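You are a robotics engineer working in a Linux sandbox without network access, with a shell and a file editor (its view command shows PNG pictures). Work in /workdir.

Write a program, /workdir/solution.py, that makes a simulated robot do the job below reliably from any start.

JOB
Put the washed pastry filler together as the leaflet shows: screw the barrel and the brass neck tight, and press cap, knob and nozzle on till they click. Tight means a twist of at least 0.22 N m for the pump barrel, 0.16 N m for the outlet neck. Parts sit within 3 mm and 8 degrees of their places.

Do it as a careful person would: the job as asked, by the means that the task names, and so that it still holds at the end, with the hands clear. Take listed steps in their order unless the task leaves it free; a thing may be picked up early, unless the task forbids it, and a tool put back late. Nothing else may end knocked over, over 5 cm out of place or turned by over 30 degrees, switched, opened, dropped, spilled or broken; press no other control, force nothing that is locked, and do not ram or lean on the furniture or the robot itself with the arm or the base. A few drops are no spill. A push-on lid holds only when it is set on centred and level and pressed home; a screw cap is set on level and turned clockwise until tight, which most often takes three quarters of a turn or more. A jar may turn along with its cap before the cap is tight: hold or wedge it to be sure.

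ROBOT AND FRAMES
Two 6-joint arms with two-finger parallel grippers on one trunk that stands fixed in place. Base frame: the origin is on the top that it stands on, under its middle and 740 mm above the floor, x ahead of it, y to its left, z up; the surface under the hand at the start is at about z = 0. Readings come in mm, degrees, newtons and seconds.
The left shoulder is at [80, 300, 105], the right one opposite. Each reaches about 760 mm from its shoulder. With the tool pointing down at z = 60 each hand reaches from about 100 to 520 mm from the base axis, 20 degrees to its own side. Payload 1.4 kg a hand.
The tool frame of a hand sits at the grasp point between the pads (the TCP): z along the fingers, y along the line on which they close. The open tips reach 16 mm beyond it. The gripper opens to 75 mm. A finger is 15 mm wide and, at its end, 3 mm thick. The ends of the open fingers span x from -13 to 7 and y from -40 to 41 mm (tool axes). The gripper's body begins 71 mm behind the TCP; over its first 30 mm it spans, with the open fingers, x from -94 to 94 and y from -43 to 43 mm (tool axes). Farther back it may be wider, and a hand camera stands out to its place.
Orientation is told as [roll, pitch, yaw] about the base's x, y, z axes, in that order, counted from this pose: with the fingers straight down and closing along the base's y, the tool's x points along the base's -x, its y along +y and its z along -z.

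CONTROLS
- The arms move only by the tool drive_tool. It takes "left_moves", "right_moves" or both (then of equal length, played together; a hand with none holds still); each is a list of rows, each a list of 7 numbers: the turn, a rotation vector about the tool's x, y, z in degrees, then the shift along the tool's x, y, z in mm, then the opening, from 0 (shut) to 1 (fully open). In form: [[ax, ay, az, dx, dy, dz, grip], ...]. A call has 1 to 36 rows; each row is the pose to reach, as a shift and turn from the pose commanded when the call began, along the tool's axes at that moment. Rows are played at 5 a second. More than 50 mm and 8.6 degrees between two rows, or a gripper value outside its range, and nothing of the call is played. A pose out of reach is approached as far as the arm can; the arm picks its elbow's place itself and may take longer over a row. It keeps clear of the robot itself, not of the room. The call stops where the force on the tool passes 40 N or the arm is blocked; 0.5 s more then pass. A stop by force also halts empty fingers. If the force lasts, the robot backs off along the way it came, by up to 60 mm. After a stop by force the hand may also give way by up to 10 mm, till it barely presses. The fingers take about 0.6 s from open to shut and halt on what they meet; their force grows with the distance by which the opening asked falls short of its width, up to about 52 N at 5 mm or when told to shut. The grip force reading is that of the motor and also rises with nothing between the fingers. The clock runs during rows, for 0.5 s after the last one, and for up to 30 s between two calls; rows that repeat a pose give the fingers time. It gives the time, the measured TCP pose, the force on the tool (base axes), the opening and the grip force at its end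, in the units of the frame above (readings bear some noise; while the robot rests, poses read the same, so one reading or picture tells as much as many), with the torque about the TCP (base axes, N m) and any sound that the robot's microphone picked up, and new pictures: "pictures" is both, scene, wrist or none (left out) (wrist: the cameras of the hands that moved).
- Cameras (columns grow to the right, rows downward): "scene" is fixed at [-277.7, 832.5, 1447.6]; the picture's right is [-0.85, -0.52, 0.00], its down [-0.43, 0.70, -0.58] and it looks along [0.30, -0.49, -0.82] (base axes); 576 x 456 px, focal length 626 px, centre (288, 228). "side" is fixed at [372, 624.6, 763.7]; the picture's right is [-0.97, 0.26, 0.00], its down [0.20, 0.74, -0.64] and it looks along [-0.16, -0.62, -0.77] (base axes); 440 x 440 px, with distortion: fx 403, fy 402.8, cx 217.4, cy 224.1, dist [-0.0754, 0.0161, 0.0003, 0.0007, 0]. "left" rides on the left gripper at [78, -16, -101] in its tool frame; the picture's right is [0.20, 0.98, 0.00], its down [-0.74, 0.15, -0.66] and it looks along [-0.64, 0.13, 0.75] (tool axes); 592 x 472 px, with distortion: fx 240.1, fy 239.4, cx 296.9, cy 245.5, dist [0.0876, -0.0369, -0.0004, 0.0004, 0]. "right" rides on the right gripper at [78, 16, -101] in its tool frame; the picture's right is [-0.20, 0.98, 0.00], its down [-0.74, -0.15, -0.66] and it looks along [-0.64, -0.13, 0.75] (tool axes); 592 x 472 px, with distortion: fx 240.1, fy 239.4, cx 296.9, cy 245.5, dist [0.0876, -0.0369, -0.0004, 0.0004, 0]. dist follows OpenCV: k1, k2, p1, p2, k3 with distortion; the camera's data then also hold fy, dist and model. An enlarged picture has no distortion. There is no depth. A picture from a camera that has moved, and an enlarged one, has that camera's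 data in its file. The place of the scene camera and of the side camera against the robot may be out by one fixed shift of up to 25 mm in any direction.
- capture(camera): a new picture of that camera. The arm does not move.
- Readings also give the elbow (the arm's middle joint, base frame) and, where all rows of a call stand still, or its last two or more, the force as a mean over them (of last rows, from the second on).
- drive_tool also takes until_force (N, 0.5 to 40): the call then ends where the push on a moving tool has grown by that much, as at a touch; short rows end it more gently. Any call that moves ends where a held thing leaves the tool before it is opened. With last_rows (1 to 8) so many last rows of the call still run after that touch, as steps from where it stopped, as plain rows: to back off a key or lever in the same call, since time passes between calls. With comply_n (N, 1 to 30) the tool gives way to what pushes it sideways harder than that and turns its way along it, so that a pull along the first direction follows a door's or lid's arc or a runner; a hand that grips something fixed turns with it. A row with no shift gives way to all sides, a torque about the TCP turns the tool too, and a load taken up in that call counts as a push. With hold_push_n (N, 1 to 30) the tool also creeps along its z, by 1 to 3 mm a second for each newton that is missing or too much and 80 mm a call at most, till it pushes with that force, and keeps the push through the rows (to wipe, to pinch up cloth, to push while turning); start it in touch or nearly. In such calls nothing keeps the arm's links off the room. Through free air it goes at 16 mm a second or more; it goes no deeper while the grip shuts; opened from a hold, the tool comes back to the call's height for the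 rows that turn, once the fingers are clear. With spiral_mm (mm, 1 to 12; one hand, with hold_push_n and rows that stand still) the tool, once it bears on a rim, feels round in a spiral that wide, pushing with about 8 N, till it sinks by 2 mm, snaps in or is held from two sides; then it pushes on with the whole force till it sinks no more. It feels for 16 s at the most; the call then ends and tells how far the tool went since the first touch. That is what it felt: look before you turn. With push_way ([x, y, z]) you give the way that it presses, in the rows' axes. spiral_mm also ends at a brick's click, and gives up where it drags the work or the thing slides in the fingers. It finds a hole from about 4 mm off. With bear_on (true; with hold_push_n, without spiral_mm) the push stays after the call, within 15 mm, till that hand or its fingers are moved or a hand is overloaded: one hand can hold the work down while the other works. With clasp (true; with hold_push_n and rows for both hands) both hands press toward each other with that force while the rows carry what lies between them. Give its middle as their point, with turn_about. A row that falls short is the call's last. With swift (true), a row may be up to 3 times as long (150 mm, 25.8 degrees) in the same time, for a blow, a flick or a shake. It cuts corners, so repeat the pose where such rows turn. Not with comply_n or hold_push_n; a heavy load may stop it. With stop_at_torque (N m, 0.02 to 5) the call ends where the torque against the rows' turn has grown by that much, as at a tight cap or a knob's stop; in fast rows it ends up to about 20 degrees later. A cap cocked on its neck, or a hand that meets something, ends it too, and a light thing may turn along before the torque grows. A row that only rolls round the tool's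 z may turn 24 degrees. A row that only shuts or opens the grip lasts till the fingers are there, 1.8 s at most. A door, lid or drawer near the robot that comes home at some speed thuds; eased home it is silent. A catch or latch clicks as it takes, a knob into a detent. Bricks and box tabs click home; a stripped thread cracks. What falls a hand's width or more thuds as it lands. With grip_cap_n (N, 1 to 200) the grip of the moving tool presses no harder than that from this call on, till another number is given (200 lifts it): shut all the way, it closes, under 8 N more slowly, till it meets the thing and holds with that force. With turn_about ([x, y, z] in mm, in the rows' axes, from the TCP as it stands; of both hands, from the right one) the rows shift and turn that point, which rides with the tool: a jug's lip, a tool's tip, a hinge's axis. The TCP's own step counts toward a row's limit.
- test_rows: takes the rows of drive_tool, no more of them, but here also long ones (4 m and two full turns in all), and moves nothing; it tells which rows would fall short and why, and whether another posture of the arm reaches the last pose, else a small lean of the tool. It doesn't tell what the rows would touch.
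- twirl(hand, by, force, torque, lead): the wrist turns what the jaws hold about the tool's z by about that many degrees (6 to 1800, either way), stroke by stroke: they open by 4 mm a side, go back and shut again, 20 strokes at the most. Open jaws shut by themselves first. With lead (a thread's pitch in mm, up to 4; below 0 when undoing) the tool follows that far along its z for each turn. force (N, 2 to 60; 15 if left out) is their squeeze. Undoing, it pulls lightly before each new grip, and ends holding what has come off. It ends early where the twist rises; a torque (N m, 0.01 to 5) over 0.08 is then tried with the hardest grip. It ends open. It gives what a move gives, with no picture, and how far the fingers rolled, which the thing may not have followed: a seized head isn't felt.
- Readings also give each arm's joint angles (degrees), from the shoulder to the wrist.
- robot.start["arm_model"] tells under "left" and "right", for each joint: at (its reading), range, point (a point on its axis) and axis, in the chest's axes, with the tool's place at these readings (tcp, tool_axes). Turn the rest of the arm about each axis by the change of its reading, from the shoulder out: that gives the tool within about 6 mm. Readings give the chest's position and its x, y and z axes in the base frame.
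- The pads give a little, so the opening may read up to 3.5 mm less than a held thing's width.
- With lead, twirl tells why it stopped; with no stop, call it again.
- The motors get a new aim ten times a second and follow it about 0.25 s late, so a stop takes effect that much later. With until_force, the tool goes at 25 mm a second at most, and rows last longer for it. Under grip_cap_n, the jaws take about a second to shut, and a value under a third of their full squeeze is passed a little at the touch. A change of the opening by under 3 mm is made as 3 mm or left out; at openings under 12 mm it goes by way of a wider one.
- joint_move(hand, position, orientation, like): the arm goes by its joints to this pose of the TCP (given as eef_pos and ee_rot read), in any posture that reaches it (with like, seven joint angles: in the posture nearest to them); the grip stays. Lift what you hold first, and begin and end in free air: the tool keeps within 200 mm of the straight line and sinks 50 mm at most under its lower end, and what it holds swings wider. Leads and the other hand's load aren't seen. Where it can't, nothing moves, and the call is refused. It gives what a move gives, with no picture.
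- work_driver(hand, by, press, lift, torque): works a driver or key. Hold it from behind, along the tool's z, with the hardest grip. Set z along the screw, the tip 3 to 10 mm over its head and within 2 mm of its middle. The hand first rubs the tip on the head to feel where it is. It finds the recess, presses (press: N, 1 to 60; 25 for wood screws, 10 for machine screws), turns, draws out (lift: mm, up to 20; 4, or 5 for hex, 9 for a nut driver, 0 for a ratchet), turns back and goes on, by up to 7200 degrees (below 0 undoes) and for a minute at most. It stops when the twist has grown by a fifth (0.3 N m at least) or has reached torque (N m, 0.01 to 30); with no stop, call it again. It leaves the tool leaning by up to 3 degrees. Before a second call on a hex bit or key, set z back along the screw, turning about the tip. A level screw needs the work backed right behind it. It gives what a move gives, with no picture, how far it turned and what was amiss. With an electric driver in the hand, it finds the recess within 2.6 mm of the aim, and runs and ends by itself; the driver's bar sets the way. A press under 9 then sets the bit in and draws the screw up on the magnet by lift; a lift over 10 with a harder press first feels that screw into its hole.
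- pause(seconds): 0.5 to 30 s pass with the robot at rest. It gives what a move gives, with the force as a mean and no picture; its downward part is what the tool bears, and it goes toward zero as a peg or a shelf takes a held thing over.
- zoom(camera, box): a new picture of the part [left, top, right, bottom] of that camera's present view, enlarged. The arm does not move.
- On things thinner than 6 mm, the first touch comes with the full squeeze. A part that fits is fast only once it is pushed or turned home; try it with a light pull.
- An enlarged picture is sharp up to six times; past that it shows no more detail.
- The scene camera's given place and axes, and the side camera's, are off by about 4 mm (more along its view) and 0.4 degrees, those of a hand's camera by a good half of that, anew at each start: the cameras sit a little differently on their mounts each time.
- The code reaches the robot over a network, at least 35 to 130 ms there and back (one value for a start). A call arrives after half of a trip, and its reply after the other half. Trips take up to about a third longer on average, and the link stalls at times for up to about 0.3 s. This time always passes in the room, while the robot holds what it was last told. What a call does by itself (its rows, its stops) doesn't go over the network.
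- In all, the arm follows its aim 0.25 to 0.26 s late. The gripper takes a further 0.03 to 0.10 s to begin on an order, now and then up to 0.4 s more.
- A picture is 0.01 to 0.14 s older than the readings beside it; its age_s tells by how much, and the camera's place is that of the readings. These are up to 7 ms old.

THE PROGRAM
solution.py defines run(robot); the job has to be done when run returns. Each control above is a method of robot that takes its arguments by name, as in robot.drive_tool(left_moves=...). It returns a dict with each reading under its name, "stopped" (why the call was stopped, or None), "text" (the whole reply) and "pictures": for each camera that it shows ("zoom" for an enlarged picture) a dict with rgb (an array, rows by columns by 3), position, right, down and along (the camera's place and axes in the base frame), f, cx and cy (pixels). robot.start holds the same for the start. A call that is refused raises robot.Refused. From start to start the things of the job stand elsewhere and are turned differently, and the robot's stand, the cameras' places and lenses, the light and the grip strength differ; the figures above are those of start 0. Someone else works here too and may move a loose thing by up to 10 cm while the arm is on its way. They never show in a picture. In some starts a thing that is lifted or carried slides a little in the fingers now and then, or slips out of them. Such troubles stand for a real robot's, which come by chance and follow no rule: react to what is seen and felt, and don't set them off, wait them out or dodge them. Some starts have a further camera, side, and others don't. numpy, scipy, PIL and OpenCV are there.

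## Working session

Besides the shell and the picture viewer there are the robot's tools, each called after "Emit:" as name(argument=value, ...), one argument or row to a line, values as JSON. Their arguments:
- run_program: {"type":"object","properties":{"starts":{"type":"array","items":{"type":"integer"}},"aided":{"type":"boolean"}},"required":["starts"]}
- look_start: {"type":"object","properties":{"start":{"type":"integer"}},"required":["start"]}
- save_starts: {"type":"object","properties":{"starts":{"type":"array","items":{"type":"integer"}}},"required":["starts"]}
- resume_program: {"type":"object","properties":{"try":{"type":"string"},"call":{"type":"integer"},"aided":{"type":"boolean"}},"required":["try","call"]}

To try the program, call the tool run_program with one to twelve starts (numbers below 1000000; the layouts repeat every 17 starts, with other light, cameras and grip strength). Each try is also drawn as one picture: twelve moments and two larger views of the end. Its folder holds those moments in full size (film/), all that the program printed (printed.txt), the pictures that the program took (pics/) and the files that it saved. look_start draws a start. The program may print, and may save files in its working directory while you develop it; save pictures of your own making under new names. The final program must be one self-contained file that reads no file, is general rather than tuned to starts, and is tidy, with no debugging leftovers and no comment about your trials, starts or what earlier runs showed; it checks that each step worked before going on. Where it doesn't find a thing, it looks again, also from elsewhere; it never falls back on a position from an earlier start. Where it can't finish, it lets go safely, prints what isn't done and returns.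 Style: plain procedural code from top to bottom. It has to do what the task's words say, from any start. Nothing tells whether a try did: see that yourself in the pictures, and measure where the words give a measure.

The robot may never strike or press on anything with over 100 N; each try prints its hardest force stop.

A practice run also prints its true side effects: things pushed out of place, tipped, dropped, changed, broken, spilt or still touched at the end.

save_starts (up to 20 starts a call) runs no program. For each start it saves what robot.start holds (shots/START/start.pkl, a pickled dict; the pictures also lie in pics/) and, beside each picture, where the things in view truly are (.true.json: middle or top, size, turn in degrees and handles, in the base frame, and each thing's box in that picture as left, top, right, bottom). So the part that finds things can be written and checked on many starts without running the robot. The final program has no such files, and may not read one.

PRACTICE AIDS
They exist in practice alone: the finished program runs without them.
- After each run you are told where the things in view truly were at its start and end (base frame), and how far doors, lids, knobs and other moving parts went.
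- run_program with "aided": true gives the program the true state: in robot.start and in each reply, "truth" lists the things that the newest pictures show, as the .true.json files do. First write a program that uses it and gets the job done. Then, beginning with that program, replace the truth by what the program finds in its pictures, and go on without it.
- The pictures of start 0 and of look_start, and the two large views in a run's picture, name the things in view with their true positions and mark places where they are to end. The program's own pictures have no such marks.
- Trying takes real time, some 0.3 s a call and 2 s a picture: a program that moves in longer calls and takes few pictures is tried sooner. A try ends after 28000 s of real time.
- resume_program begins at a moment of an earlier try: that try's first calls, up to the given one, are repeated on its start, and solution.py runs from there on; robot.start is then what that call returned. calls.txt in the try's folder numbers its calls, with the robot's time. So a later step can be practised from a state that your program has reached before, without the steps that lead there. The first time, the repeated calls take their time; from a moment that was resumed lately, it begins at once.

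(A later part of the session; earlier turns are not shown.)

```bash
cd /workdir; ls; wc -l src/*.py; cat build.py; cat src/a_head.py src/b_shapes.py
```

```text
build.py
dev
exp
pics
runs
shots
solution.py
src
src_bak2
src_bak3
src_bak4
src_bak5
src_bak6
src_bak7
start0
    77 src/a_head.py
   173 src/b_shapes.py
   130 src/c_arm.py
   417 src/d_see.py
   141 src/e_room.py
   128 src/f_move.py
   155 src/g_survey.py
   204 src/h_plan.py
   221 src/i_handle.py
   333 src/j_fit.py
  1979 total
#!/usr/bin/env python3
"""build.py [final] [main file]: joins src/*.py into solution.py (lines marked #DEV are dropped in the final one)"""
import sys,glob,re
final='final' in sys.argv
mains=[a for a in sys.argv[1:] if a.endswith('.py')]
txt=''.join(open(f).read() for f in sorted(glob.glob('/workdir/src/[a-z]_*.py')))
if final:
    txt=''.join(l for l in txt.splitlines(True) if '#DEV' not in l).rstrip()+'\n'
else:
    txt+='\n'+open('/workdir/dev/hooks.py').read()
    open('/workdir/dev/lib.py','w').write(txt)
    for m in mains: txt+='\n'+open(m).read()
if final or mains: open('/workdir/solution.py','w').write(txt)
compile(txt,'s','exec'); print(len(txt.splitlines()),'lines')
"""Assembles the pastry filler with two arms, guided by the hand cameras.

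Lengths are in mm, angles in degrees, poses are 4 x 4 matrices. The z axis of a part runs from
the end that goes in first to the end that is on top once it is fitted.
"""
from itertools import islice, product, takewhile
from types import SimpleNamespace as Bag

import cv2
import numpy as np
from scipy.sparse.csgraph import dijkstra
from scipy.spatial import ConvexHull
from scipy.spatial.transform import Rotation

HANDS = ('left', 'right')
UP = np.array([0.0, 0.0, 1.0])


# ---------------------------------------------------------------- poses

def pose(rot=np.eye(3), at=(0, 0, 0)):
    rot, at = np.asarray(rot, float), np.asarray(at, float)
    out = np.zeros(np.broadcast_shapes(rot.shape[:-2], at.shape[:-1]) + (4, 4))
    out[..., :3, :3], out[..., :3, 3], out[..., 3, 3] = rot, at, 1
    return out


def shift(x, y, z):
    return pose(at=np.stack(np.broadcast_arrays(x, y, z), -1))


def turn(axis, angle):
    """Turn about the x, y or z axis (0, 1, 2)."""
    angle = np.radians(angle)
    i, j = (axis + 1) % 3, (axis + 2) % 3
    out = np.zeros(np.shape(angle) + (4, 4)) + np.eye(4)
    out[..., i, i] = out[..., j, j] = np.cos(angle)
    out[..., j, i], out[..., i, j] = np.sin(angle), -np.sin(angle)
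    return out


def inverse(T):
    rot = np.swapaxes(T[..., :3, :3], -1, -2)
    return pose(rot, -(rot @ T[..., :3, 3:])[..., 0])


def carry(T, points):
    return np.asarray(points, float) @ np.swapaxes(T[..., :3, :3], -1, -2) + (T[:3, 3] if T.ndim == 2 else T[..., None, :3, 3])


def screw(step):
    """Pose from a shift and a rotation vector."""
    return pose(cv2.Rodrigues(np.radians(np.array(step[3:], float)))[0], step[:3])


def unscrew(T):
    return np.r_[T[:3, 3], Rotation.from_matrix(T[:3, :3]).as_rotvec(degrees=True)]


def adjoint(T):
    """Carries a small step from the frame T to the frame in which T is given."""
    rot = T[:3, :3]
    return np.block([[rot, np.cross(T[:3, 3], rot.T).T * np.pi / 180], [0 * rot, rot]])


def length(v):
    return np.sqrt((np.asarray(v) ** 2).sum(-1))


def unit(v):
    return v / (length(v)[..., None] + 1e-12)


def angle_between(a, b):
    return np.degrees(np.arccos(np.clip((unit(a) * unit(b)).sum(-1), -1, 1)))


# ---------------------------------------------------------------- shapes

def shape(lathes=(), solids=(), holes=(), blur=0.2):
    """lathes: (closed outline of radius and height, (x, y)); solids: corners of convex bodies;
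    holes: (x, y, z of the rim, radius); blur: how closely its outline shows in a picture."""
    out = Bag(lathes=[], solids=[], holes=holes, blur=blur)
    cloud = []
    for outline, at in lathes:
        p = np.array(outline, float)
        d = np.roll(p, -1, 0) - p
        low = np.array([0, p[:, 1].min() - 30])
        grid = np.stack(np.mgrid[:2 * p[:, 0].max() + 61, :2 * np.ptp(p[:, 1]) + 121], -1) / 2 + low
        along = np.clip(((grid[:, :, None] - p) * d).sum(-1) / (d * d).sum(-1), 0, 1)
        field = length(grid[:, :, None] - p - along[..., None] * d).min(-1)
        inside = cv2.fillPoly(np.zeros(field.shape, np.uint8), [np.int32(np.round(2 * (p - low)))[:, ::-1].copy()], 1)
        out.lathes.append(Bag(p=p, d=d, n=unit(d[:, ::-1] * [1, -1]), at=np.array([*at, 0.0]), low=low, field=np.where(inside, -field, field)))
        cloud += [(at[0] + r * np.cos(a), at[1] + r * np.sin(a), z) for r, z in p for a in np.arange(12) * np.pi / 6]
    for corners in solids:
        corners = np.array(corners, float)
        hull = ConvexHull(corners)
        normals = hull.equations[:, :3]
        edges = [[*corners[np.intersect1d(face, hull.simplices[j])], normals[i], normals[j]]
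                 for i, face in enumerate(hull.simplices) for j in hull.neighbors[i] if j > i and normals[i] @ normals[j] < 0.9995]
        out.solids.append(Bag(planes=np.unique(hull.equations.round(5), axis=0), edges=np.array(edges)))
        cloud += list(corners)
    out.cloud = np.array(cloud)
    out.skin = out.cloud[ConvexHull(out.cloud).vertices]
    out.low, out.high = out.cloud.min(0), out.cloud.max(0)
    out.middle = (out.low + out.high) / 2
    out.size = length(out.cloud - out.middle).max()
    return out


def turned(outline, **more):
    return shape([(outline, (0, 0))], **more)


def block(x, y, low, high, corner=0.0):
    arc = np.radians([0, 30, 60, 90] if corner else [0])
    return [(i * (x - corner + corner * np.cos(a)), j * (y - corner + corner * np.sin(a)), z)
            for i in (-1, 1) for j in (-1, 1) for a in arc for z in (low, high)]


def holder(x, y, inner, outer, top):
    return [(inner, 12), (outer, 12), (outer, top), (inner, top)], (x, y)


def pedestal(x, y, radius):
    return np.add(block(radius, radius, 12, 20, radius - 0.1), (x, y, 0))


IN, PUMP, OUT = -78, 12, 84
WALL = 400
BARREL_HOLDER = (-50, 70)
SHAPES = {
    'base': shape(solids=[block(121.7, 59.7, 2.3, 13.7), block(110, 30, 14, 50)],
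                  holes=[(IN, 0, 50, 12.5), (PUMP, 0, 50, 20.5), (OUT, 0, 50, 12.5)]),
    'hopper board': shape([holder(-35, -85, 12.6, 15.6, 17), holder(-45, -15, 35, 38, 15), holder(35, 70, 12.5, 18.2, 23)],
                          [block(99.6, 124.6, 2.4, 11.7, 12), pedestal(20, -85, 6), pedestal(70, -85, 6), pedestal(60, -25, 16)]),
    'pump board': shape([holder(*BARREL_HOLDER, 20.8, 24, 19), holder(30, 70, 15, 18.2, 19), holder(-60, -10, 12.6, 15.8, 19), holder(5, -10, 0, 7, 21),
                         holder(-65, -85, 0, 4, 21), holder(-5, -85, 0, 18.5, 16), holder(60, -80, 0, 10, 15)], [block(104.6, 119.6, 2.4, 11.7, 12)]),
    'leaflet': shape(solids=[[(x, y, z) for x in (-211, 211) for y, z in ((-94.5, 2), (96, 2), (52, 265))]]),
    'stand': shape([([(0, 0), (56, 0), (56, 50), (42, 50), (42, 500), (0, 500)], (0, 0)), holder(60, 300, 0, 46, 85), holder(60, -300, 0, 46, 85)],
                   [np.add(block(40, 107, 0, 12), (60, y, 0)) for y in (-300, 300)]),
    'ball': turned([(7.2 * np.sin(a), 8 - 7.2 * np.cos(a)) for a in np.linspace(0, np.pi, 13)], blur=0.7),
    'cage': turned([(9, 0), (12, 0), (12, 16), (9, 16)], solids=[block(6.5, 2, 16, 46)]),
    'gasket': turned([(11.4, 0), (19.5, 0), (19.5, 5), (11.4, 5)]),
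    'barrel': turned([(15, 0), (19.1, 0), (20.1, 1), (20.1, 74), (19.1, 75), (16.2, 75), (15, 73.8)]),
    'neck': turned([(4.7, 0), (11.8, 0), (11.8, 11), (16, 11), (16, 33), (8, 33), (8, 44), (6.9, 45), (4.7, 45)]),
    'piston': turned([(0, 0), (14.4, 0), (14.4, 12.5), (4.95, 12.5), (4.95, 112.8), (3.4, 114.4), (0, 114.4)]),
    'cap': turned([(20.3, 0), (24.5, 0), (24.5, 16), (5.6, 16), (5.6, 10), (20.3, 10)]),
    'knob': turned([(5.2, 0), (11, 0), (16, 6), (16, 20), (11, 25), (0, 25), (0, 14), (5.2, 14)]),
    'nozzle': turned([(8.1, 0), (11.5, 0), (11.5, 20), (4.1, 55), (2, 55), (4, 13), (8.1, 13)]),
    'collar': turned([(12, 0), (27, 0), (27, 13), (24, 13), (24, 4), (12, 4)]),
    'hopper': turned([(9, 0), (11.2, 0), (11.2, 11), (19, 11), (19, 18), (37.9, 44), (37.9, 88), (34.6, 88), (34.6, 44), (9, 18)]),
    'cover': turned([(0, 0), (33.5, 0), (33.5, 5.8), (40.7, 5.8), (40.7, 10), (9, 10), (9, 29.5), (0, 29.5)]),
}
# For each kind of thing: its colour and the tilts at which it can rest.
LOOKS = {'base': ('grey', [0]), 'hopper board': ('blue', [0]), 'pump board': ('blue', [0]), 'leaflet': ('grey', [0]), 'stand': ('grey', [0]),
         'collar': ('yellow', [0, 25, 155, 180]), 'gasket': ('red', [0]), 'knob': ('red', [0, 54, 90, 126, 180]), 'cage': ('green', [0, 98]),
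         'neck': ('yellow', [0, 90]), 'cover': ('grey', [0, 148]), 'hopper': ('steel', [0, 52, 90, 180]), 'cap': ('black', [0, 18, 180]),
         'barrel': ('steel', [0, 90]), 'nozzle': ('white', [0, 101]), 'piston': ('grey', [0, 93]), 'ball': ('grey', [0])}
BOARDS = ('hopper board', 'pump board')
FIXTURES = ('base', *BOARDS, 'leaflet', 'stand')
NAMES = [*LOOKS, 'ball 2']


def distance_to(body, points):
    """Distance of points from a shape, in its frame; below 0 inside."""
    out = np.full(len(points), 99.0)
    for lathe in body.lathes:
        cell = 2 * np.c_[np.hypot(points[:, 0] - lathe.at[0], points[:, 1] - lathe.at[1]), points[:, 2] - lathe.low[1]]
        known = np.clip(cell + 0.5, 0, np.array(lathe.field.shape) - 1).astype(int)
        out = np.minimum(out, lathe.field[known[:, 0], known[:, 1]] + np.maximum(length(cell - known) - 1, 0) / 2)
    for solid in body.solids:
        out = np.minimum(out, (points @ solid.planes[:, :3].T + solid.planes[:, 3]).max(1))
    return out


def hidden_by(body, points, eye):
    """Which points the shape hides from the eye, all in its frame."""
    far = length(eye - points)[:, None]
    rays = (eye - points) / far
    hit = np.zeros(len(points), bool)
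    with np.errstate(all='ignore'):
        for lathe in body.lathes:
            near = length(np.cross(lathe.at + UP * lathe.p[:, 1].mean() - points, rays)) < length(lathe.p - [0, lathe.p[:, 1].mean()]).max()
            start, way = points[near] - lathe.at, rays[near]
            r0, z0, dr = lathe.p[:, 0], lathe.p[:, 1], lathe.d[:, 0]
            dz = np.where(np.abs(lathe.d[:, 1]) < 1e-3, 1e-3, lathe.d[:, 1])
            A, B, C = [(u[:, :2] * v[:, :2]).sum(1)[:, None] for u, v in ((way, way), (start, way), (start, start))]
            a, b = dz * r0 + dr * (start[:, 2:] - z0), dr * way[:, 2:]
            qa, qb, qc = dz * dz * A - b * b, dz * dz * B - a * b, dz * dz * C - a * a
            root = np.sqrt(qb * qb - qa * qc)
            for t in ((root - qb) / qa, (-root - qb) / qa):
                r, z = np.sqrt(A * t * t + 2 * B * t + C) - r0, start[:, 2:] + t * way[:, 2:] - z0
                s = (r * dr + z * dz) / (dr * dr + dz * dz)
                hit[near] |= ((t > 0.05) & (t < far[near]) & (s >= 0) & (s <= 1) & (np.abs(r - s * dr) + np.abs(z - s * dz) < 0.05)).any(1)
        for solid in body.solids:
            slope = rays @ solid.planes[:, :3].T
            t = -(points @ solid.planes[:, :3].T + solid.planes[:, 3]) / slope
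            hit |= np.maximum(np.where(slope < 0, t, 0).max(1), 0.05) < np.minimum(np.where(slope >= 0, t, np.inf).min(1), far[:, 0])
        for x, y, z, r in body.holes:
            mouth = points + rays * ((z - points[:, 2]) / rays[:, 2])[:, None]
            hit &= (length(mouth[:, :2] - (x, y)) > r) | (length(points[:, :2] - (x, y)) > r + 1) | (points[:, 2] > z)
    return hit


def edges_of(body, eye, step):
    """Points on the edges that the eye sees, their tangents and outward directions, and which lie on a contour."""
    out = []

    def ring(centre, radius):
        a = np.linspace(0, 2 * np.pi, max(16, int(2 * np.pi * radius / step)), endpoint=False)
        outward = np.c_[np.cos(a), np.sin(a), 0 * a]
        return centre + radius * outward, outward[:, [1, 0, 2]] * [-1, 1, 1], outward

    def line(a, b, outward, contour):
        n = max(1, round(length(b - a) / step))
        ones = np.ones((n, 1))
        out.append((a + (np.arange(n)[:, None] + 0.5) / n * (b - a), ones * unit(b - a), ones * outward, np.full(n, contour)))

    for lathe in body.lathes:
        e = eye - lathe.at
        for i, (r, z) in enumerate(lathe.p):
            before, after = lathe.n[i - 1], lathe.n[i]
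            if r > 0.1:
                points, tangents, outward = ring(lathe.at + z * UP, r)
                n0, n1 = before[0] * outward + before[1] * UP, after[0] * outward + after[1] * UP
                f0, f1 = ((eye - points) * n0).sum(1) > 0, ((eye - points) * n1).sum(1) > 0
                ok = (f0 != f1) | (f0 & (before @ after < 0.85))
                out.append((points[ok], tangents[ok], (n0 + n1)[ok], (f0 != f1)[ok] & (not lathe.at.any())))
            if after[0] > 0.05:
                c = (after[0] * r - after[1] * (e[2] - z)) / (after[0] * np.hypot(e[0], e[1]) + 1e-9)
                for sign in (-1, 1) if abs(c) < 1 else ():
                    a = np.arctan2(e[1], e[0]) + sign * np.arccos(c)
                    outward = np.array([np.cos(a), np.sin(a), 0])
                    start = lathe.at + r * outward + z * UP
                    line(start, start + lathe.d[i, 0] * outward + lathe.d[i, 1] * UP, after[0] * outward + after[1] * UP, not lathe.at.any())
    for solid in body.solids:
        for a, b, n0, n1 in solid.edges:
            f0, f1 = (eye - a) @ n0 > 0, (eye - a) @ n1 > 0
            if f0 != f1 or (f0 and n0 @ n1 < 0.8):
                line(a, b, n0 + n1, f0 != f1)
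    for x, y, z, r in body.holes:
        points, tangents, outward = ring(np.array([x, y, z]), r)
        out.append((points, tangents, UP - outward, np.ones(len(points), bool)))
    points, tangents, outward, contour = [np.concatenate(column) for column in zip(*out)]
    outward = unit(outward)
    ok = ~hidden_by(body, points + 0.2 * outward, eye)
    return points[ok], tangents[ok], outward[ok], contour[ok]
```

```bash
cd /workdir; cat src/c_arm.py src/d_see.py
```

```text
# ---------------------------------------------------------------- arm

LOW = np.array([-140, -88, 2, -88, -88, -118.0])
HIGH = np.array([140, 118, 175, 88, 88, 118.0])
JOINT_AXES = ((2, 1), (1, 1), (1, 1), (1, 1), (0, -1), (2, -1))
JOINT_ZERO = np.array([0, 0, 90, 90, 0, 0.0])
LINKS = (shift(0, 0, 0), shift(20, 0, 41), shift(0, 0, 264), shift(245, 0, 60), shift(0, 0, -74), shift(0, 0, 0))
FLANGE = pose(np.diag([-1, 1, -1]), (-44, 0, -166.3))
MASSES = ((1, 1.0, (0, 0, 132)), (2, 0.6, (0, 0, 0)), (2, 0.8, (122, 0, 30)), (3, 0.8, (0, 0, -37)), (5, 0.7, (0, 0, -76)))
LAG = np.array([0.2, 0.25, 0.3, 0.55, 0.6, 0.85])

OFFSET, FOOT, MOUNT, SAG, PLAY, LOCAL = (slice(a, a + 6) for a in range(0, 36, 6))
SPREAD = np.array([1, 1, 2.5, 2.5, 2, 2.5, 8, 5, 4, 0.5, 0.5, 0.3, 2.5, 2.5, 2.5, 0.3, 0.3, 0.3,
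                   0.01, 0.08, 0.4, 0.5, 0.5, 0.1, 0.11, 0.04, 0.04, 0.06, 0.1, 0.1, 0.1, 0.12, 0.15, 0.25, 0.2, 0.2])
USUAL = np.r_[np.zeros(18), 0, 0, 0.3, 0.5, 0.3, np.zeros(13)]
BACKLASH = np.array([0.11, 0.03, 0, 0.03, 0.1, 0.1])


def chain(q):
    """Frames of the six joints and of the tool, from the arm's foot."""
    frames, T = [], np.eye(4)
    for i, (axis, sign) in enumerate(JOINT_AXES):
        T = T @ LINKS[i] @ turn(axis, sign * (q[..., i] - JOINT_ZERO[i]))
        frames.append(T)
    return frames + [T @ FLANGE]


def unchain(T):
    """Joint angles that put the tool at T, seen from the arm's foot; not a number where it is too far."""
    T = T @ inverse(FLANGE)
    wrist = T[..., :3, 3]
    swing = np.degrees(np.arctan2(wrist[..., 1], wrist[..., 0]))
    M = turn(2, -swing) @ T
    pitch = np.arctan2(M[..., 0, 2], M[..., 2, 2])
    out, up = M[..., 0, 3] + 74 * np.sin(pitch) - 20, M[..., 2, 3] + 74 * np.cos(pitch) - 41
    upper, fore, crook = 264, np.hypot(245, 60), np.degrees(np.arctan2(60, 245))
    with np.errstate(invalid='ignore'):
        bend = np.arccos((out ** 2 + up ** 2 - upper ** 2 - fore ** 2) / (2 * upper * fore))
    shoulder = np.degrees(np.arctan2(out, up) - np.arctan2(fore * np.sin(bend), upper + fore * np.cos(bend)))
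    elbow = np.degrees(bend) + crook
    return np.stack([swing, shoulder, elbow, np.degrees(pitch) + 180 - shoulder - elbow,
                     np.degrees(np.arcsin(np.clip(M[..., 1, 2], -1, 1))), -np.degrees(np.arctan2(M[..., 1, 0], M[..., 1, 1]))], -1)


def weight_torques(q):
    frames = chain(q)
    out = np.zeros(q.shape)
    for link, mass, at in MASSES:
        centre = frames[link][..., :3, :3] @ np.array(at, float) + frames[link][..., :3, 3]
        for i, (axis, sign) in enumerate(JOINT_AXES[:link + 1]):
            lever, about = centre - frames[i][..., :3, 3], sign * frames[i][..., :3, axis]
            out[..., i] += 0.00981 * mass * (lever[..., 0] * about[..., 1] - lever[..., 1] * about[..., 0])
    return out


def joint_errors(w, arm, q):
    x = w.x[arm.slots]
    return x[OFFSET] + x[SAG] * weight_torques(q) + x[PLAY] - BACKLASH * arm.way + x[LOCAL]


def foot_pose(w, arm):
    return arm.foot @ screw(w.x[arm.slots][FOOT])


def tool_pose(w, arm, q=None):
    """Where the tool truly is when the joints read q."""
    q = arm.q if q is None else q
    return foot_pose(w, arm) @ chain(q + joint_errors(w, arm, q))[-1]


def camera_pose(w, arm, q=None):
    return tool_pose(w, arm, q) @ arm.mount @ screw(w.x[arm.slots][MOUNT])


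def joints_for(w, arm, T):
    """What the joints have to read for the tool to be truly at T."""
    true = unchain(inverse(foot_pose(w, arm)) @ T)
    return true - joint_errors(w, arm, true - joint_errors(w, arm, true))


def joint_room(q):
    """Degrees left before the nearest joint limit or the stretched elbow."""
    room = np.minimum(q - LOW, HIGH - q).min(-1)
    return np.nan_to_num(np.minimum(room, (q[..., 2] - 24) / 2), nan=-99)


def read(w, reply):
    """Takes in the readings of a reply. What was learnt about the old posture fades with the distance from it."""
    w.clicks += any(word in str(reply.get('heard')) for word in ('snap', 'click'))
    for arm in w.arms.values():
        rot = Rotation.from_euler('xyz', reply[arm.name + '_ee_rot'], degrees=True).as_matrix() @ FLANGE[:3, :3]
        q = unchain(inverse(arm.foot) @ pose(rot, reply[arm.name + '_eef_pos']))
        if arm.q is not None and length(q - arm.q) > 0.12:
            keep = np.exp(-np.r_[0.2 + np.abs(q - arm.q) / 0.25, np.full(6, length(q - arm.q) / 80)])
            slots = arm.slots[PLAY.start:]
            w.x[slots] *= keep
            w.P[slots] *= keep[:, None]
            w.P[:, slots] *= keep
            w.P[slots, slots] += (1 - keep ** 2) * SPREAD[PLAY.start:] ** 2
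        arm.q, arm.gap = q, reply[arm.name + '_finger_gap']
        arm.force = np.array(reply.get(arm.name + '_mean force', reply[arm.name + '_force']))
    return reply


def lens_of(shot):
    return Bag(focal=np.array([shot['f'], shot.get('fy', shot['f'])]), centre=np.array([shot['cx'], shot['cy']]),
               bend=shot.get('dist', (0, 0)), size=np.array(shot['rgb'].shape[1::-1]))


def new_world(robot):
    """All that is known: w.x holds the errors of both arms and a step for each thing, w.P their covariance."""
    spare = np.zeros(6 * len(NAMES))
    w = Bag(robot=robot, arms={}, things={}, clicks=0, base_missed=0, x=np.r_[USUAL, USUAL, spare], P=np.diag(np.r_[SPREAD, SPREAD, spare] ** 2))
    for i, name in enumerate(NAMES):
        kind = name.rstrip(' 2')
        w.things[name] = Bag(name=name, kind=kind, body=SHAPES[kind], colour=LOOKS[kind][0], slots=np.arange(6) + 72 + 6 * i,
                             T=None, holder=None, fitted=False, fast=False, tried=[], not_at=[], seen_from=[])
    w.base, w.things['stand'].T = w.things['base'], np.eye(4)
    for i, name in enumerate(HANDS):
        foot = pose(at=np.add(robot.start['arm_model'][name]['point'][0], robot.start['chest position']))
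        w.arms[name] = Bag(name=name, foot=foot, slots=np.arange(36) + 36 * i, q=None, way=np.zeros(6), grip=1.0, load=None, cast=0)
    read(w, robot.start)
    for arm in w.arms.values():
        shot = robot.start['pictures'][arm.name]
        arm.mount = inverse(arm.foot @ chain(arm.q)[-1]) @ pose(np.c_[shot['right'], shot['down'], shot['along']], shot['position'])
        arm.mount = screw(unscrew(arm.mount))
        arm.lens, arm.aim, arm.lead = lens_of(shot), arm.q, np.zeros(6)
    return w


# ---------------------------------------------------------------- seeing

FINGER = [(x, y, z) for z, back, thick in ((16, -4.4, 2.8), (-12, -29, 7.4)) for x in (back, 7) for y in (0, thick)]
ROOT = [(x, y, z) for z, back, thick in ((-12, -29, 7.4), (-50, -73, 24), (-60, -98, 24)) for x in (back, 7) for y in (0, thick)]
FINGERS = [shape(solids=[np.multiply(FINGER, (1, side, 1))]) for side in (1, -1)]
ROOTS = [shape(solids=[np.multiply(ROOT, (1, side, 1))]) for side in (1, -1)]
PALM = shape(solids=[[(x, y, z) for x in (-100, 14) for y in (-64, 64) for z in (-54, -140)]])
# The middle and the spread of log(red / green) and log(blue / green), and the range of the brightness.
COLOURS = {
    'grey': ((0, -0.02), (0.18, 0.27), (-20, 200)),
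    'steel': ((0, -0.02), (0.18, 0.27), (-20, 200)),
    'white': ((0.02, -0.06), (0.15, 0.22), (33, 200)),
    'black': ((0.02, -0.04), (0.18, 0.24), (-20, 54)),
    'dark': ((0.15, -0.15), (0.5, 0.5), (-20, 60)),
    'blue': ((-0.38, 0.34), (0.22, 0.22), (-20, 200)),
    'red': ((1.15, -0.2), (0.55, 0.5), (-20, 200)),
    'green': ((-0.7, -0.65), (0.65, 0.55), (-20, 200)),
    'yellow': ((0.3, -1.6), (0.35, 0.95), (-20, 200)),
}
BOARD_BLUE = (-0.34, 0.31)
# A standing barrel mirrors the ground, so that only its upper part shows the colour of steel.
BARREL_TOP = turned([(0, 45), (20.1, 45), (20.1, 75), (0, 75)])


def picture(w, arm, box=None):
    """A picture from the arm's camera: the whole view, or a box of it enlarged."""
    reply = w.robot.capture(camera=arm.name) if box is None else w.robot.zoom(camera=arm.name, box=[int(v) for v in box])
    shot = reply['pictures'][arm.name if box is None else 'zoom']
    keep_state(w, arm, shot)  #DEV
    rgb = cv2.GaussianBlur(shot['rgb'].astype(np.float32) / 255, (0, 0), 0.7)
    levels = np.log(rgb + 0.02)
    chroma = levels[..., ::2] - levels[..., 1:2]
    off_blue = chroma[::4, ::4].reshape(-1, 2) - BOARD_BLUE
    board = length(off_blue) < 0.25
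    if board.mean() > 0.03:
        arm.cast = np.median(off_blue[board], 0).astype(np.float32)
    return Bag(arm=arm, q=arm.q, gap=arm.gap, lens=lens_of(shot), pose=camera_pose(w, arm), lab=cv2.cvtColor(rgb, cv2.COLOR_RGB2Lab),
               rgb8=(rgb * 255).round().astype(np.uint8),  #DEV
               chroma=(chroma - arm.cast).astype(np.float16), colour=None)


def project(lens, points):
    """Pixels of points in the camera's frame, and which of them are in the picture."""
    flat = points[..., :2] / np.maximum(points[..., 2:], 1)
    square = np.minimum((flat ** 2).sum(-1, keepdims=True), 2.6)
    pixels = lens.centre + lens.focal * flat * (1 + square * (lens.bend[0] + square * lens.bend[1]))
    return pixels, (points[..., 2] > 20) & (pixels > 3).all(-1) & (pixels < lens.size - 3).all(-1)


def sample(image, pixels):
    flat = (pixels - 0.5).astype(np.float32).reshape(-1, 2)
    flat = np.resize(flat, (len(flat) // 1000 + 1, 1000, 2))
    out = cv2.remap(image, flat, None, cv2.INTER_LINEAR, borderMode=cv2.BORDER_REPLICATE)
    return out.reshape(-1, *image.shape[2:])[:pixels.size // 2].reshape(pixels.shape[:-1] + image.shape[2:])


def tint(pic, colour):
    """How well each pixel has the colour, from 0 to 1."""
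    if pic.colour != colour:
        middle, spread, (dark, bright) = map(np.float32, COLOURS[colour])
        off = np.minimum(length((np.maximum(pic.chroma, -1.6) - middle) / spread), 3)
        light = pic.lab[..., 0]
        pic.colour = colour
        pic.tint = np.clip((light - dark) / 12, 0, 1) * np.clip((bright - light) / 12, 0, 1) / (1 + off ** 12)
    return pic.tint


def hand_shapes(tool, gap):
    sides = [tool @ shift(0, side * gap / 2, 0) for side in (1, -1)]
    return [*zip(FINGERS, sides), *zip(ROOTS, sides), (PALM, tool)]


def in_front(blockers, points):
    """Which points, in the camera's frame, are hidden by the blockers."""
    hit = np.zeros(len(points), bool)
    for body, T in blockers:
        middle = carry(T, body.middle)
        near = ~hit & (length(np.cross(unit(points), middle)) < body.size) & (length(points) > length(middle) - body.size)
        if near.any():
            back = inverse(T)
            hit[near] = hidden_by(body, carry(back, points[near]), back[:3, 3])
    return hit


def visible_edges(pic, body, T, blockers):
    """The edge points of a shape in a picture, and how a small step of the shape moves them outward."""
    eye = inverse(T)[:3, 3]
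    scale = pic.lens.focal[0] / length(eye - body.middle)
    step = max(4 / scale, min(body.size / 25, 5))
    points, tangents, outward, contour = edges_of(body, eye, step)
    pixels, ok = project(pic.lens, carry(T, points))
    ok[ok] = ~in_front(blockers, carry(T, points[ok] + 0.5 * outward[ok]))
    points, pixels = points[ok], pixels[ok]
    slopes = np.stack([project(pic.lens, carry(T, points + 0.01 * axis))[0] - pixels for axis in np.eye(3)], -1) * 100
    normals = unit(np.einsum('nij,nj->ni', slopes, tangents[ok]))[:, ::-1] * [-1, 1]
    pull = np.einsum('ni,nij->nj', normals, slopes)
    sign = np.where((pull * outward[ok]).sum(1) < 0, -1, 1)[:, None]
    return Bag(pixels=pixels, normals=normals * sign, weight=np.where(contour[ok], 1, 0.4), contour=contour[ok], scale=scale,
               share=min(1, ok.sum() / min(len(ok), 500 / step)),
               slope=np.c_[pull, np.cross(points, pull) * np.pi / 180] * sign)


def edge_marks(pic, edges, reach, colour):
    """Offsets and strengths of the clearest edges along each normal that have the colour on their inner side."""
    offsets = np.arange(-reach - 3, reach + 4.0)
    spots = edges.pixels[:, None] + offsets[:, None] * edges.normals[:, None]
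    aside = 1.5 * edges.normals[:, None, ::-1] * [-1, 1]
    values = (sample(pic.lab, spots - aside) + sample(pic.lab, spots) + sample(pic.lab, spots + aside)) / 3
    change = length(values[:, 3:-1] - values[:, 1:-3])
    a, b, c = change[:, :-2], change[:, 1:-1], change[:, 2:]
    strength = np.where((b >= a) & (b > c), b * b / (b * b + (9 if colour in ('blue', 'steel') else 25)), 0)
    strength *= np.maximum(0.25 + 0.75 * sample(tint(pic, colour), spots[:, :-6] + 0.5 * edges.normals[:, None]), 0.7 * (colour == 'steel'))
    places = offsets[3:-3] + 0.5 * (a - c) / np.minimum(a - 2 * b + c, -1e-6)
    best = np.argsort(-strength, axis=1)[:, :3 + reach // 10]
    return np.take_along_axis(places, best, 1), np.take_along_axis(strength, best, 1)


def fit(pic, body, colour, T, doubt, blockers, start=None):
    """Lays the edges of a shape that is expected at T, with the covariance doubt, on those of the picture.

    Returns the step from T, the information that the picture gives on it, and how well the edges agree."""
    step, firmness, rng = np.zeros(6) if start is None else unscrew(inverse(T) @ start), np.linalg.inv(doubt), np.random.default_rng(0)
    for stage in range(start is not None, 3):
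        edges = visible_edges(pic, body, T @ screw(step), blockers)
        if len(edges.pixels) < 12:
            return Bag(step=step, match=0, share=0, surprise=0)
        J, fine = edges.slope, max(0.6, body.blur * edges.scale)
        spread = np.percentile(np.sqrt(((J @ doubt) * J).sum(1)), 85) if stage == 0 else 2.5 * fine / stage
        places, strength = edge_marks(pic, edges, int(np.clip(2.8 * spread + 2 * fine, 4, 70)), colour)
        tries = np.zeros((1, 6))
        if spread > 3 * fine:
            tries = np.r_[tries, rng.multivariate_normal(np.zeros(6), doubt, int(min(60, 4 * spread / fine)))]
        for blur in np.geomspace(max(fine, 0.45 * spread), fine, 12 if len(tries) > 1 else 5):
            misses = places - (tries @ J.T)[..., None]
            likely = strength * np.exp(-0.5 * (misses / blur) ** 2)
            share = likely / (likely.sum(-1, keepdims=True) + 0.25) * edges.weight[:, None] / (6 * blur * blur)
            information = (J.T * share.sum(-1)[:, None]) @ J
            tries = np.linalg.solve(information + firmness, ((share * places).sum(-1) @ J - firmness @ step)[..., None])[..., 0]
        agree = (strength * np.exp(-0.5 * ((places - (tries @ J.T)[..., None]) / (1.5 * fine)) ** 2)).max(-1) @ edges.weight
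        best = np.argmax(agree - (((tries + step) @ firmness) * (tries + step)).sum(1))
        step = step + tries[best]
        if len(tries) == 1 and np.abs(J @ tries[0]).max() < 2 * fine:
            break
    return Bag(step=step, information=information[best], match=agree[best] / edges.weight.sum(), share=edges.share,
               surprise=step @ firmness @ step)


def tool_slopes(w, arm, camera=False):
    """How the tool or the camera moves, in the world, with each unknown of its arm."""
    foot = foot_pose(w, arm)
    frames = chain(arm.q + joint_errors(w, arm, arm.q))
    joints = np.array([sign * adjoint(foot @ frame)[:, 3 + axis] for frame, (axis, sign) in zip(frames, JOINT_AXES)]).T
    return np.c_[joints, adjoint(foot), camera * adjoint(camera_pose(w, arm)), joints * weight_torques(arm.q), joints, joints]


def place_of(w, thing):
    """The pose of a thing in the world. Its own T is told from the hand that holds it, or from the base once it is fitted."""
    return tool_pose(w, thing.holder) @ thing.T if thing.holder else w.base.T @ thing.T if thing.fitted else thing.T


def placed(w):
    """The things whose poses are known."""
    return [t for t in w.things.values() if t.T is not None and not (t.fitted and w.base.T is None)]


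def middle_of(w, thing):
    return carry(place_of(w, thing), thing.body.middle)


def spread_about(frame, spread):
    """Covariance of a pose that is unsure by so much along and about the axes of a frame on it."""
    return adjoint(frame) @ np.diag(np.square(np.array(spread, float))) @ adjoint(frame).T


def about_middle(body, spread):
    return spread_about(pose(at=body.middle), spread)


def put(w, thing, T, spread, holder=None, fitted=False):
    """Believes a thing to be at T, apart from all that was known before."""
    thing.T, thing.holder, thing.fitted = T, holder, fitted
    w.P[thing.slots] = w.P[:, thing.slots] = 0
    unsettle(w, thing, spread)


def unsettle(w, thing, spread):
    """Adds doubt to a thing's pose: along its own axes, or along the tool's at the pads if it is held."""
    frame = inverse(thing.T) @ shift(0, 0, 8) if thing.holder else pose(at=thing.body.middle)
    w.P[np.ix_(thing.slots, thing.slots)] += spread_about(frame, spread)


def blockers_of(w, pic, thing):
    """What may hide a thing: shapes and their poses in the camera's frame."""
    back = inverse(pic.pose)
    out = hand_shapes(inverse(pic.arm.mount @ screw(w.x[pic.arm.slots][MOUNT])), pic.gap)
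    other = w.arms[HANDS[pic.arm.name == 'left']]
    if pic.q is pic.arm.q:
        out += hand_shapes(back @ tool_pose(w, other), other.gap)
    return out + [(t.body, back @ place_of(w, t)) for t in placed(w) if t is not thing]


def expect(w, pic, thing, alone):
    """The pose of a thing in the camera's frame, how it hangs on the unknowns, and its covariance."""
    A = np.zeros((6, len(w.x)))
    A[:, thing.slots] = np.eye(6)
    T = place_of(w, thing)
    if not alone:
        pic.pose = camera_pose(w, pic.arm)
        A[:, pic.arm.slots] -= adjoint(inverse(T)) @ tool_slopes(w, pic.arm, camera=True)
        if thing.holder:
            A[:, thing.holder.slots] += adjoint(inverse(T)) @ tool_slopes(w, thing.holder)
        if thing.fitted:
            A[:, w.base.slots] += adjoint(inverse(thing.T))
    return inverse(pic.pose) @ T, A, A @ w.P @ A.T + about_middle(thing.body, [1.2 if alone else 0.2] * 3 + [12 / thing.body.size] * 3)


def learn(w, A, doubt, found):
    """Kalman update of the arms' errors and the things' poses from one fit."""
    link = w.P @ A.T
    w.x += link @ np.linalg.solve(doubt, found.step)
    w.P -= link @ np.linalg.solve(np.eye(6) + found.information @ doubt, found.information) @ link.T
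    w.P = (w.P + w.P.T) / 2
    for thing in w.things.values():
        if thing.T is not None:
            thing.T = thing.T @ screw(w.x[thing.slots])
        w.x[thing.slots] = 0


def follow(w, pic, thing, alone=False, least=0.36, start=None):
    """Fits one thing in a picture and, if it agrees, learns from it: about the thing alone, or about the arms as well."""
    T, A, doubt = expect(w, pic, thing, alone)
    found = fit(pic, thing.body, thing.colour, T, doubt, blockers_of(w, pic, thing), start)
    found.in_view = found.share > 0.35
    found.good = found.in_view and found.match > least and found.surprise < 40
    if found.good:
        learn(w, A, doubt, found)
        pic.pose = pic.pose if alone else camera_pose(w, pic.arm)
    return found


def follow_fingers(w, pic):
    """Learns how the camera sits on the hand from the fingers in its picture."""
    for side in (0, 1):
        hand = blockers_of(w, pic, None)[:5]
        body, T = hand.pop(side)
        A = np.zeros((6, len(w.x)))
        A[:, pic.arm.slots[MOUNT]] = -adjoint(inverse(T))
        doubt = A @ w.P @ A.T + about_middle(body, [0.2] * 3 + [0.5] * 3)
        found = fit(pic, body, 'dark', T, doubt, hand)
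        DEV.fits.append(found)  #DEV
        if found.match > 0.4:
            learn(w, A, doubt, found)


# ---------------------------------------------------------------- finding

def ground_at(w, xy):
    """Height of the table, or of the board or base that stands on it."""
    heights = np.array([0, 12, 14, 20, 50.0])
    points = np.c_[np.tile(xy[:2], (len(heights), 1)), heights - 1]
    inside = [(carry(inverse(t.T), points) @ solid.planes[:, :3].T + solid.planes[:, 3]).max(1) < 0
              for t in map(w.things.get, FIXTURES[:3]) if t.T is not None for solid in t.body.solids]
    return (heights * np.any(inside, 0)).max()


def at_rest(w, body, rot, xy):
    """The pose of a shape that is turned by rot and rests on the ground with its middle at xy."""
    T = rot @ pose(at=-body.middle)
    return shift(xy[0], xy[1], ground_at(w, xy) - carry(T, body.cloud)[:, 2].min()) @ T


def propped(w, body, T):
    """The pose of a shape that leans on the edge of what it partly covers at T, in a list; an empty one if it covers no edge."""
    middle = carry(T, body.middle)
    feet = carry(T, body.skin[::3]) - middle
    ground = np.array([ground_at(w, middle + foot) for foot in feet])
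    a, b, level = np.linalg.lstsq(np.c_[feet[:, :2], np.ones(len(feet))], ground, rcond=None)[0]
    lean = pose(at=middle + (level - ground_at(w, middle)) * UP) @ screw([0, 0, 2, *np.degrees(np.arctan([1.3 * b, -1.3 * a])), 0])
    return [lean @ pose(at=-middle) @ T] * bool(np.ptp(ground))


def upside_down(body, T):
    return T @ pose(at=body.middle) @ turn(1, 180) @ pose(at=-body.middle)


def colour_map(w, pic, thing, points, unknown=0.3):
    """How well the picture shows the thing's colour at these points of the world."""
    local = carry(inverse(pic.pose), points.reshape(-1, 3))
    pixels, ok = project(pic.lens, local)
    values = np.full(len(local), unknown, np.float32)
    values[ok] = sample(tint(pic, thing.colour), pixels[ok])
    ok &= values > 0.3
    grounds = [SHAPES[name] for name in FIXTURES[thing.colour in ('grey', 'steel', 'white'):3]]
    blockers = [(body, T) for body, T in blockers_of(w, pic, thing) if not any(body is ground for ground in grounds)]
    values[np.nonzero(ok)[0][in_front(blockers, 3 * local[ok])]] = unknown
    return values.reshape(points.shape[:-1])


def stencil(pic, body, T, points):
    """Weights over a grid of points: the mean inside the shape's silhouette less the mean round it."""
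    if body is SHAPES['barrel'] and abs(T[2, 2]) > 0.9:
        body, T = BARREL_TOP, T if T[2, 2] > 0 else upside_down(body, T)
    back = inverse(T)
    eye = carry(back, pic.pose[:3, 3])
    inside = hidden_by(body, 2 * carry(back, points.reshape(-1, 3)) - eye, eye).reshape(points.shape[:-1]).astype(np.float32)
    round_it = cv2.dilate(inside, np.ones((5, 5))) - inside
    return inside / max(inside.sum(), 1) - round_it / max(round_it.sum(), 1)


def grid_round(xy, level, cell, count):
    steps = np.arange(-count, count + 1) * cell
    return np.stack(np.broadcast_arrays(xy[0] + steps[:, None], xy[1] + steps, level), -1)


def best_views(w, pics, point, count):
    """The pictures that show a point largest, with nothing known in front of it."""
    pics = sorted(pics, key=lambda pic: length(pic.pose[:3, 3] - point) ** 2 / pic.lens.focal[0] / max(pic.pose[2, 3] - point[2], 1))
    local = [carry(inverse(pic.pose), [point]) for pic in pics]
    return list(islice((pic for pic, at in zip(pics, local) if project(pic.lens, at)[1][0] and not in_front(blockers_of(w, pic, None)[:5], at)[0]), count))


def seeds(w, thing, pics, spots, radius):
    """Patches near the spots, of the thing's colour and about its size, on which the pictures agree; clearest first."""
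    body, spots, out = thing.body, np.array(spots)[:, :2], []
    cell = max(3.5, body.size / 12)
    blur = max(min(body.high[0], 0.4 * body.size) * 0.6, 4.5) / cell
    for level in {'barrel': (25, 81), 'hopper': (40, 90), 'ball': (12, 27)}.get(thing.kind, [20]):
        points = grid_round((spots.min(0) + spots.max(0)) / 2, level, cell, int((np.ptp(spots, axis=0).max() / 2 + radius + body.size) / cell))
        maps = np.array([colour_map(w, pic, thing, points, np.nan) for pic in pics])
        values = np.nansum(maps, 0) / (np.isfinite(maps).sum(0) + 0.6)
        blob = cv2.GaussianBlur(values, (0, 0), blur) - cv2.GaussianBlur(values, (0, 0), 3 * blur)
        peaks = (blob > 0.08) & (blob == cv2.dilate(blob, np.ones((int(5 * blur) | 1,) * 2)))
        free = [distance_to(t.body, carry(inverse(place_of(w, t)), points[peaks])) > (30 if t.name == 'stand' and not thing.tried else 3)
                for t in placed(w) if t.name not in FIXTURES[:3]]
        free += [length(points[peaks][:, :2] - place[:2]) > 25 for place in thing.not_at]
        free.append(np.abs(points[peaks][:, None, :2] - spots).max(2).min(1) <= radius + 0.3 * body.size)
        out += list(zip(blob[peaks] * np.all(free, 0), points[peaks]))
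    return [at for score, at in sorted(out, key=lambda seed: -seed[0]) if score]


def guesses(w, thing, pics, spots, radius):
    """Resting poses whose silhouettes cover patches of the thing's colour, best first."""
    body, cell, out = thing.body, thing.body.size / 9, []
    rests = [turn(2, yaw) @ turn(1, tilt) for tilt in LOOKS[thing.kind][1]
             for yaw in (range(0, 360, 15 if body.size > 55 else 30) if tilt % 180 or body.solids else [0])]
    for at in seeds(w, thing, pics, spots, radius)[:min(30, 6 + 150 // len(rests) + 12 * (thing.kind == 'barrel'))]:
        window = grid_round(at, at[2], cell, 22)
        views = [(pic, colour_map(w, pic, thing, window)) for pic in best_views(w, pics, at, 3)]
        for rot in rests if views else ():
            T = at_rest(w, body, rot, at)
            scores = sum(cv2.matchTemplate(values, stencil(pic, body, T, window[8:-8, 8:-8]), cv2.TM_CCORR) for pic, values in views)
            best = np.unravel_index(scores.argmax(), scores.shape)
            out.append((scores[best] / (len(views) + 0.2), at_rest(w, body, rot, at[:2] + (np.array(best) - 8) * cell)))
    return sorted(out, key=lambda guess: -guess[0])


def agreement(w, thing, pics):
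    """Fits the thing in the pictures. Says how well edges and colour agree there, from 0 to about 1."""
    body, marks, trust = thing.body, [], 0.75 if thing.colour == 'steel' else 0.5
    for pic in pics:
        found = follow(w, pic, thing, alone=True, least=0.25)
        if found.in_view:
            at = middle_of(w, thing)
            window = grid_round(at, at[2], body.size / 9, 14)
            cover = (colour_map(w, pic, thing, window) * stencil(pic, body, place_of(w, thing), window)).sum()
            marks.append((found.share, (trust * found.match + (1 - trust) * cover) * (1 if found.surprise < 40 else 0.5)))
    return sum(share * mark for share, mark in marks) / (sum(share for share, _ in marks) + 0.15)


def best_of(w, thing, poses, pics, spread, least):
    """Fits the thing from each of the poses and believes the best. Returns how well it was seen, or 0 and forgets it."""
    best = (least, None)
    for T in poses:
        views = pics if thing.name in FIXTURES else best_views(w, pics, carry(T, thing.body.middle), 4)
        put(w, thing, T, spread)
        agreement(w, thing, views)
        put(w, thing, thing.T, np.divide(spread, 3))
        best = max(best, (agreement(w, thing, views), thing.T), key=lambda pair: pair[0])
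    put(w, thing, best[1], np.divide(spread, 2.5))
    return 0 if best[1] is None else best[0]


def find(w, thing, pics, spots, radius, least=0.35):
    """Looks for a thing round some spots of the table."""
    put(w, thing, None, [0] * 6)
    body, poses = thing.body, []
    for score, T in guesses(w, thing, pics, spots, radius):
        alike = [other for other in poses if length(carry(T, body.middle) - carry(other, body.middle)) < body.size / 2]
        same = [other for other in alike if angle_between(T[:3, :3].T, other[:3, :3].T).max() < 20]
        new_tilt = all(abs(T[2, 2] - other[2, 2]) > 0.1 for other in alike)
        if score > 0.15 and len(poses) < 12 and (len(alike) < 5 or new_tilt) and not same:
            poses.append(T)
    if thing is w.base:
        # Its long edges agree wherever it is laid along them, and either way round.
        poses += [T @ shift(x, 0, 0) @ turn(2, yaw) for T in poses[:1] for x in (-70, -35, 0, 35, 70) for yaw in (0, 180)]
    if thing.name in FIXTURES:
        return best_of(w, thing, poses, pics, [10, 10, 8, 3, 3, 6], least)
    if thing.kind == 'barrel' and len(spots) > 1 and not thing.not_at and w.things['pump board'].T is not None:
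        poses.append(w.things['pump board'].T @ shift(*BARREL_HOLDER, 12.5))
    poses += [leaning for T in poses[:3] for leaning in propped(w, body, T) if thing.kind != 'ball']
    return best_of(w, thing, poses, pics, [4, 4, 5, 11, 11, 25], least)


def ribs(w, pics, thing):
    """How much more ribbed the upper half of the barrel looks than its lower half."""
    total = 0
    for pic in pics:
        T = inverse(pic.pose) @ thing.T
        eye = inverse(T)[:3, 3]
        a, z = np.meshgrid(np.arctan2(eye[1], eye[0]) + np.radians(np.arange(-50, 51, 2)), np.r_[20:33:2, 43:56:2])
        pixels, ok = project(pic.lens, carry(T, np.stack([20 * np.cos(a), 20 * np.sin(a), z], -1).reshape(-1, 3)))
        light = sample(pic.lab, pixels)[:, 0].reshape(a.shape)
        rough = np.median(np.abs(2 * light[:, 3:-3] - light[:, :-6] - light[:, 6:]), 1)
        total += ok.all() * np.log((np.median(rough[7:]) + 0.5) / (np.median(rough[:7]) + 0.5))
    return total
```

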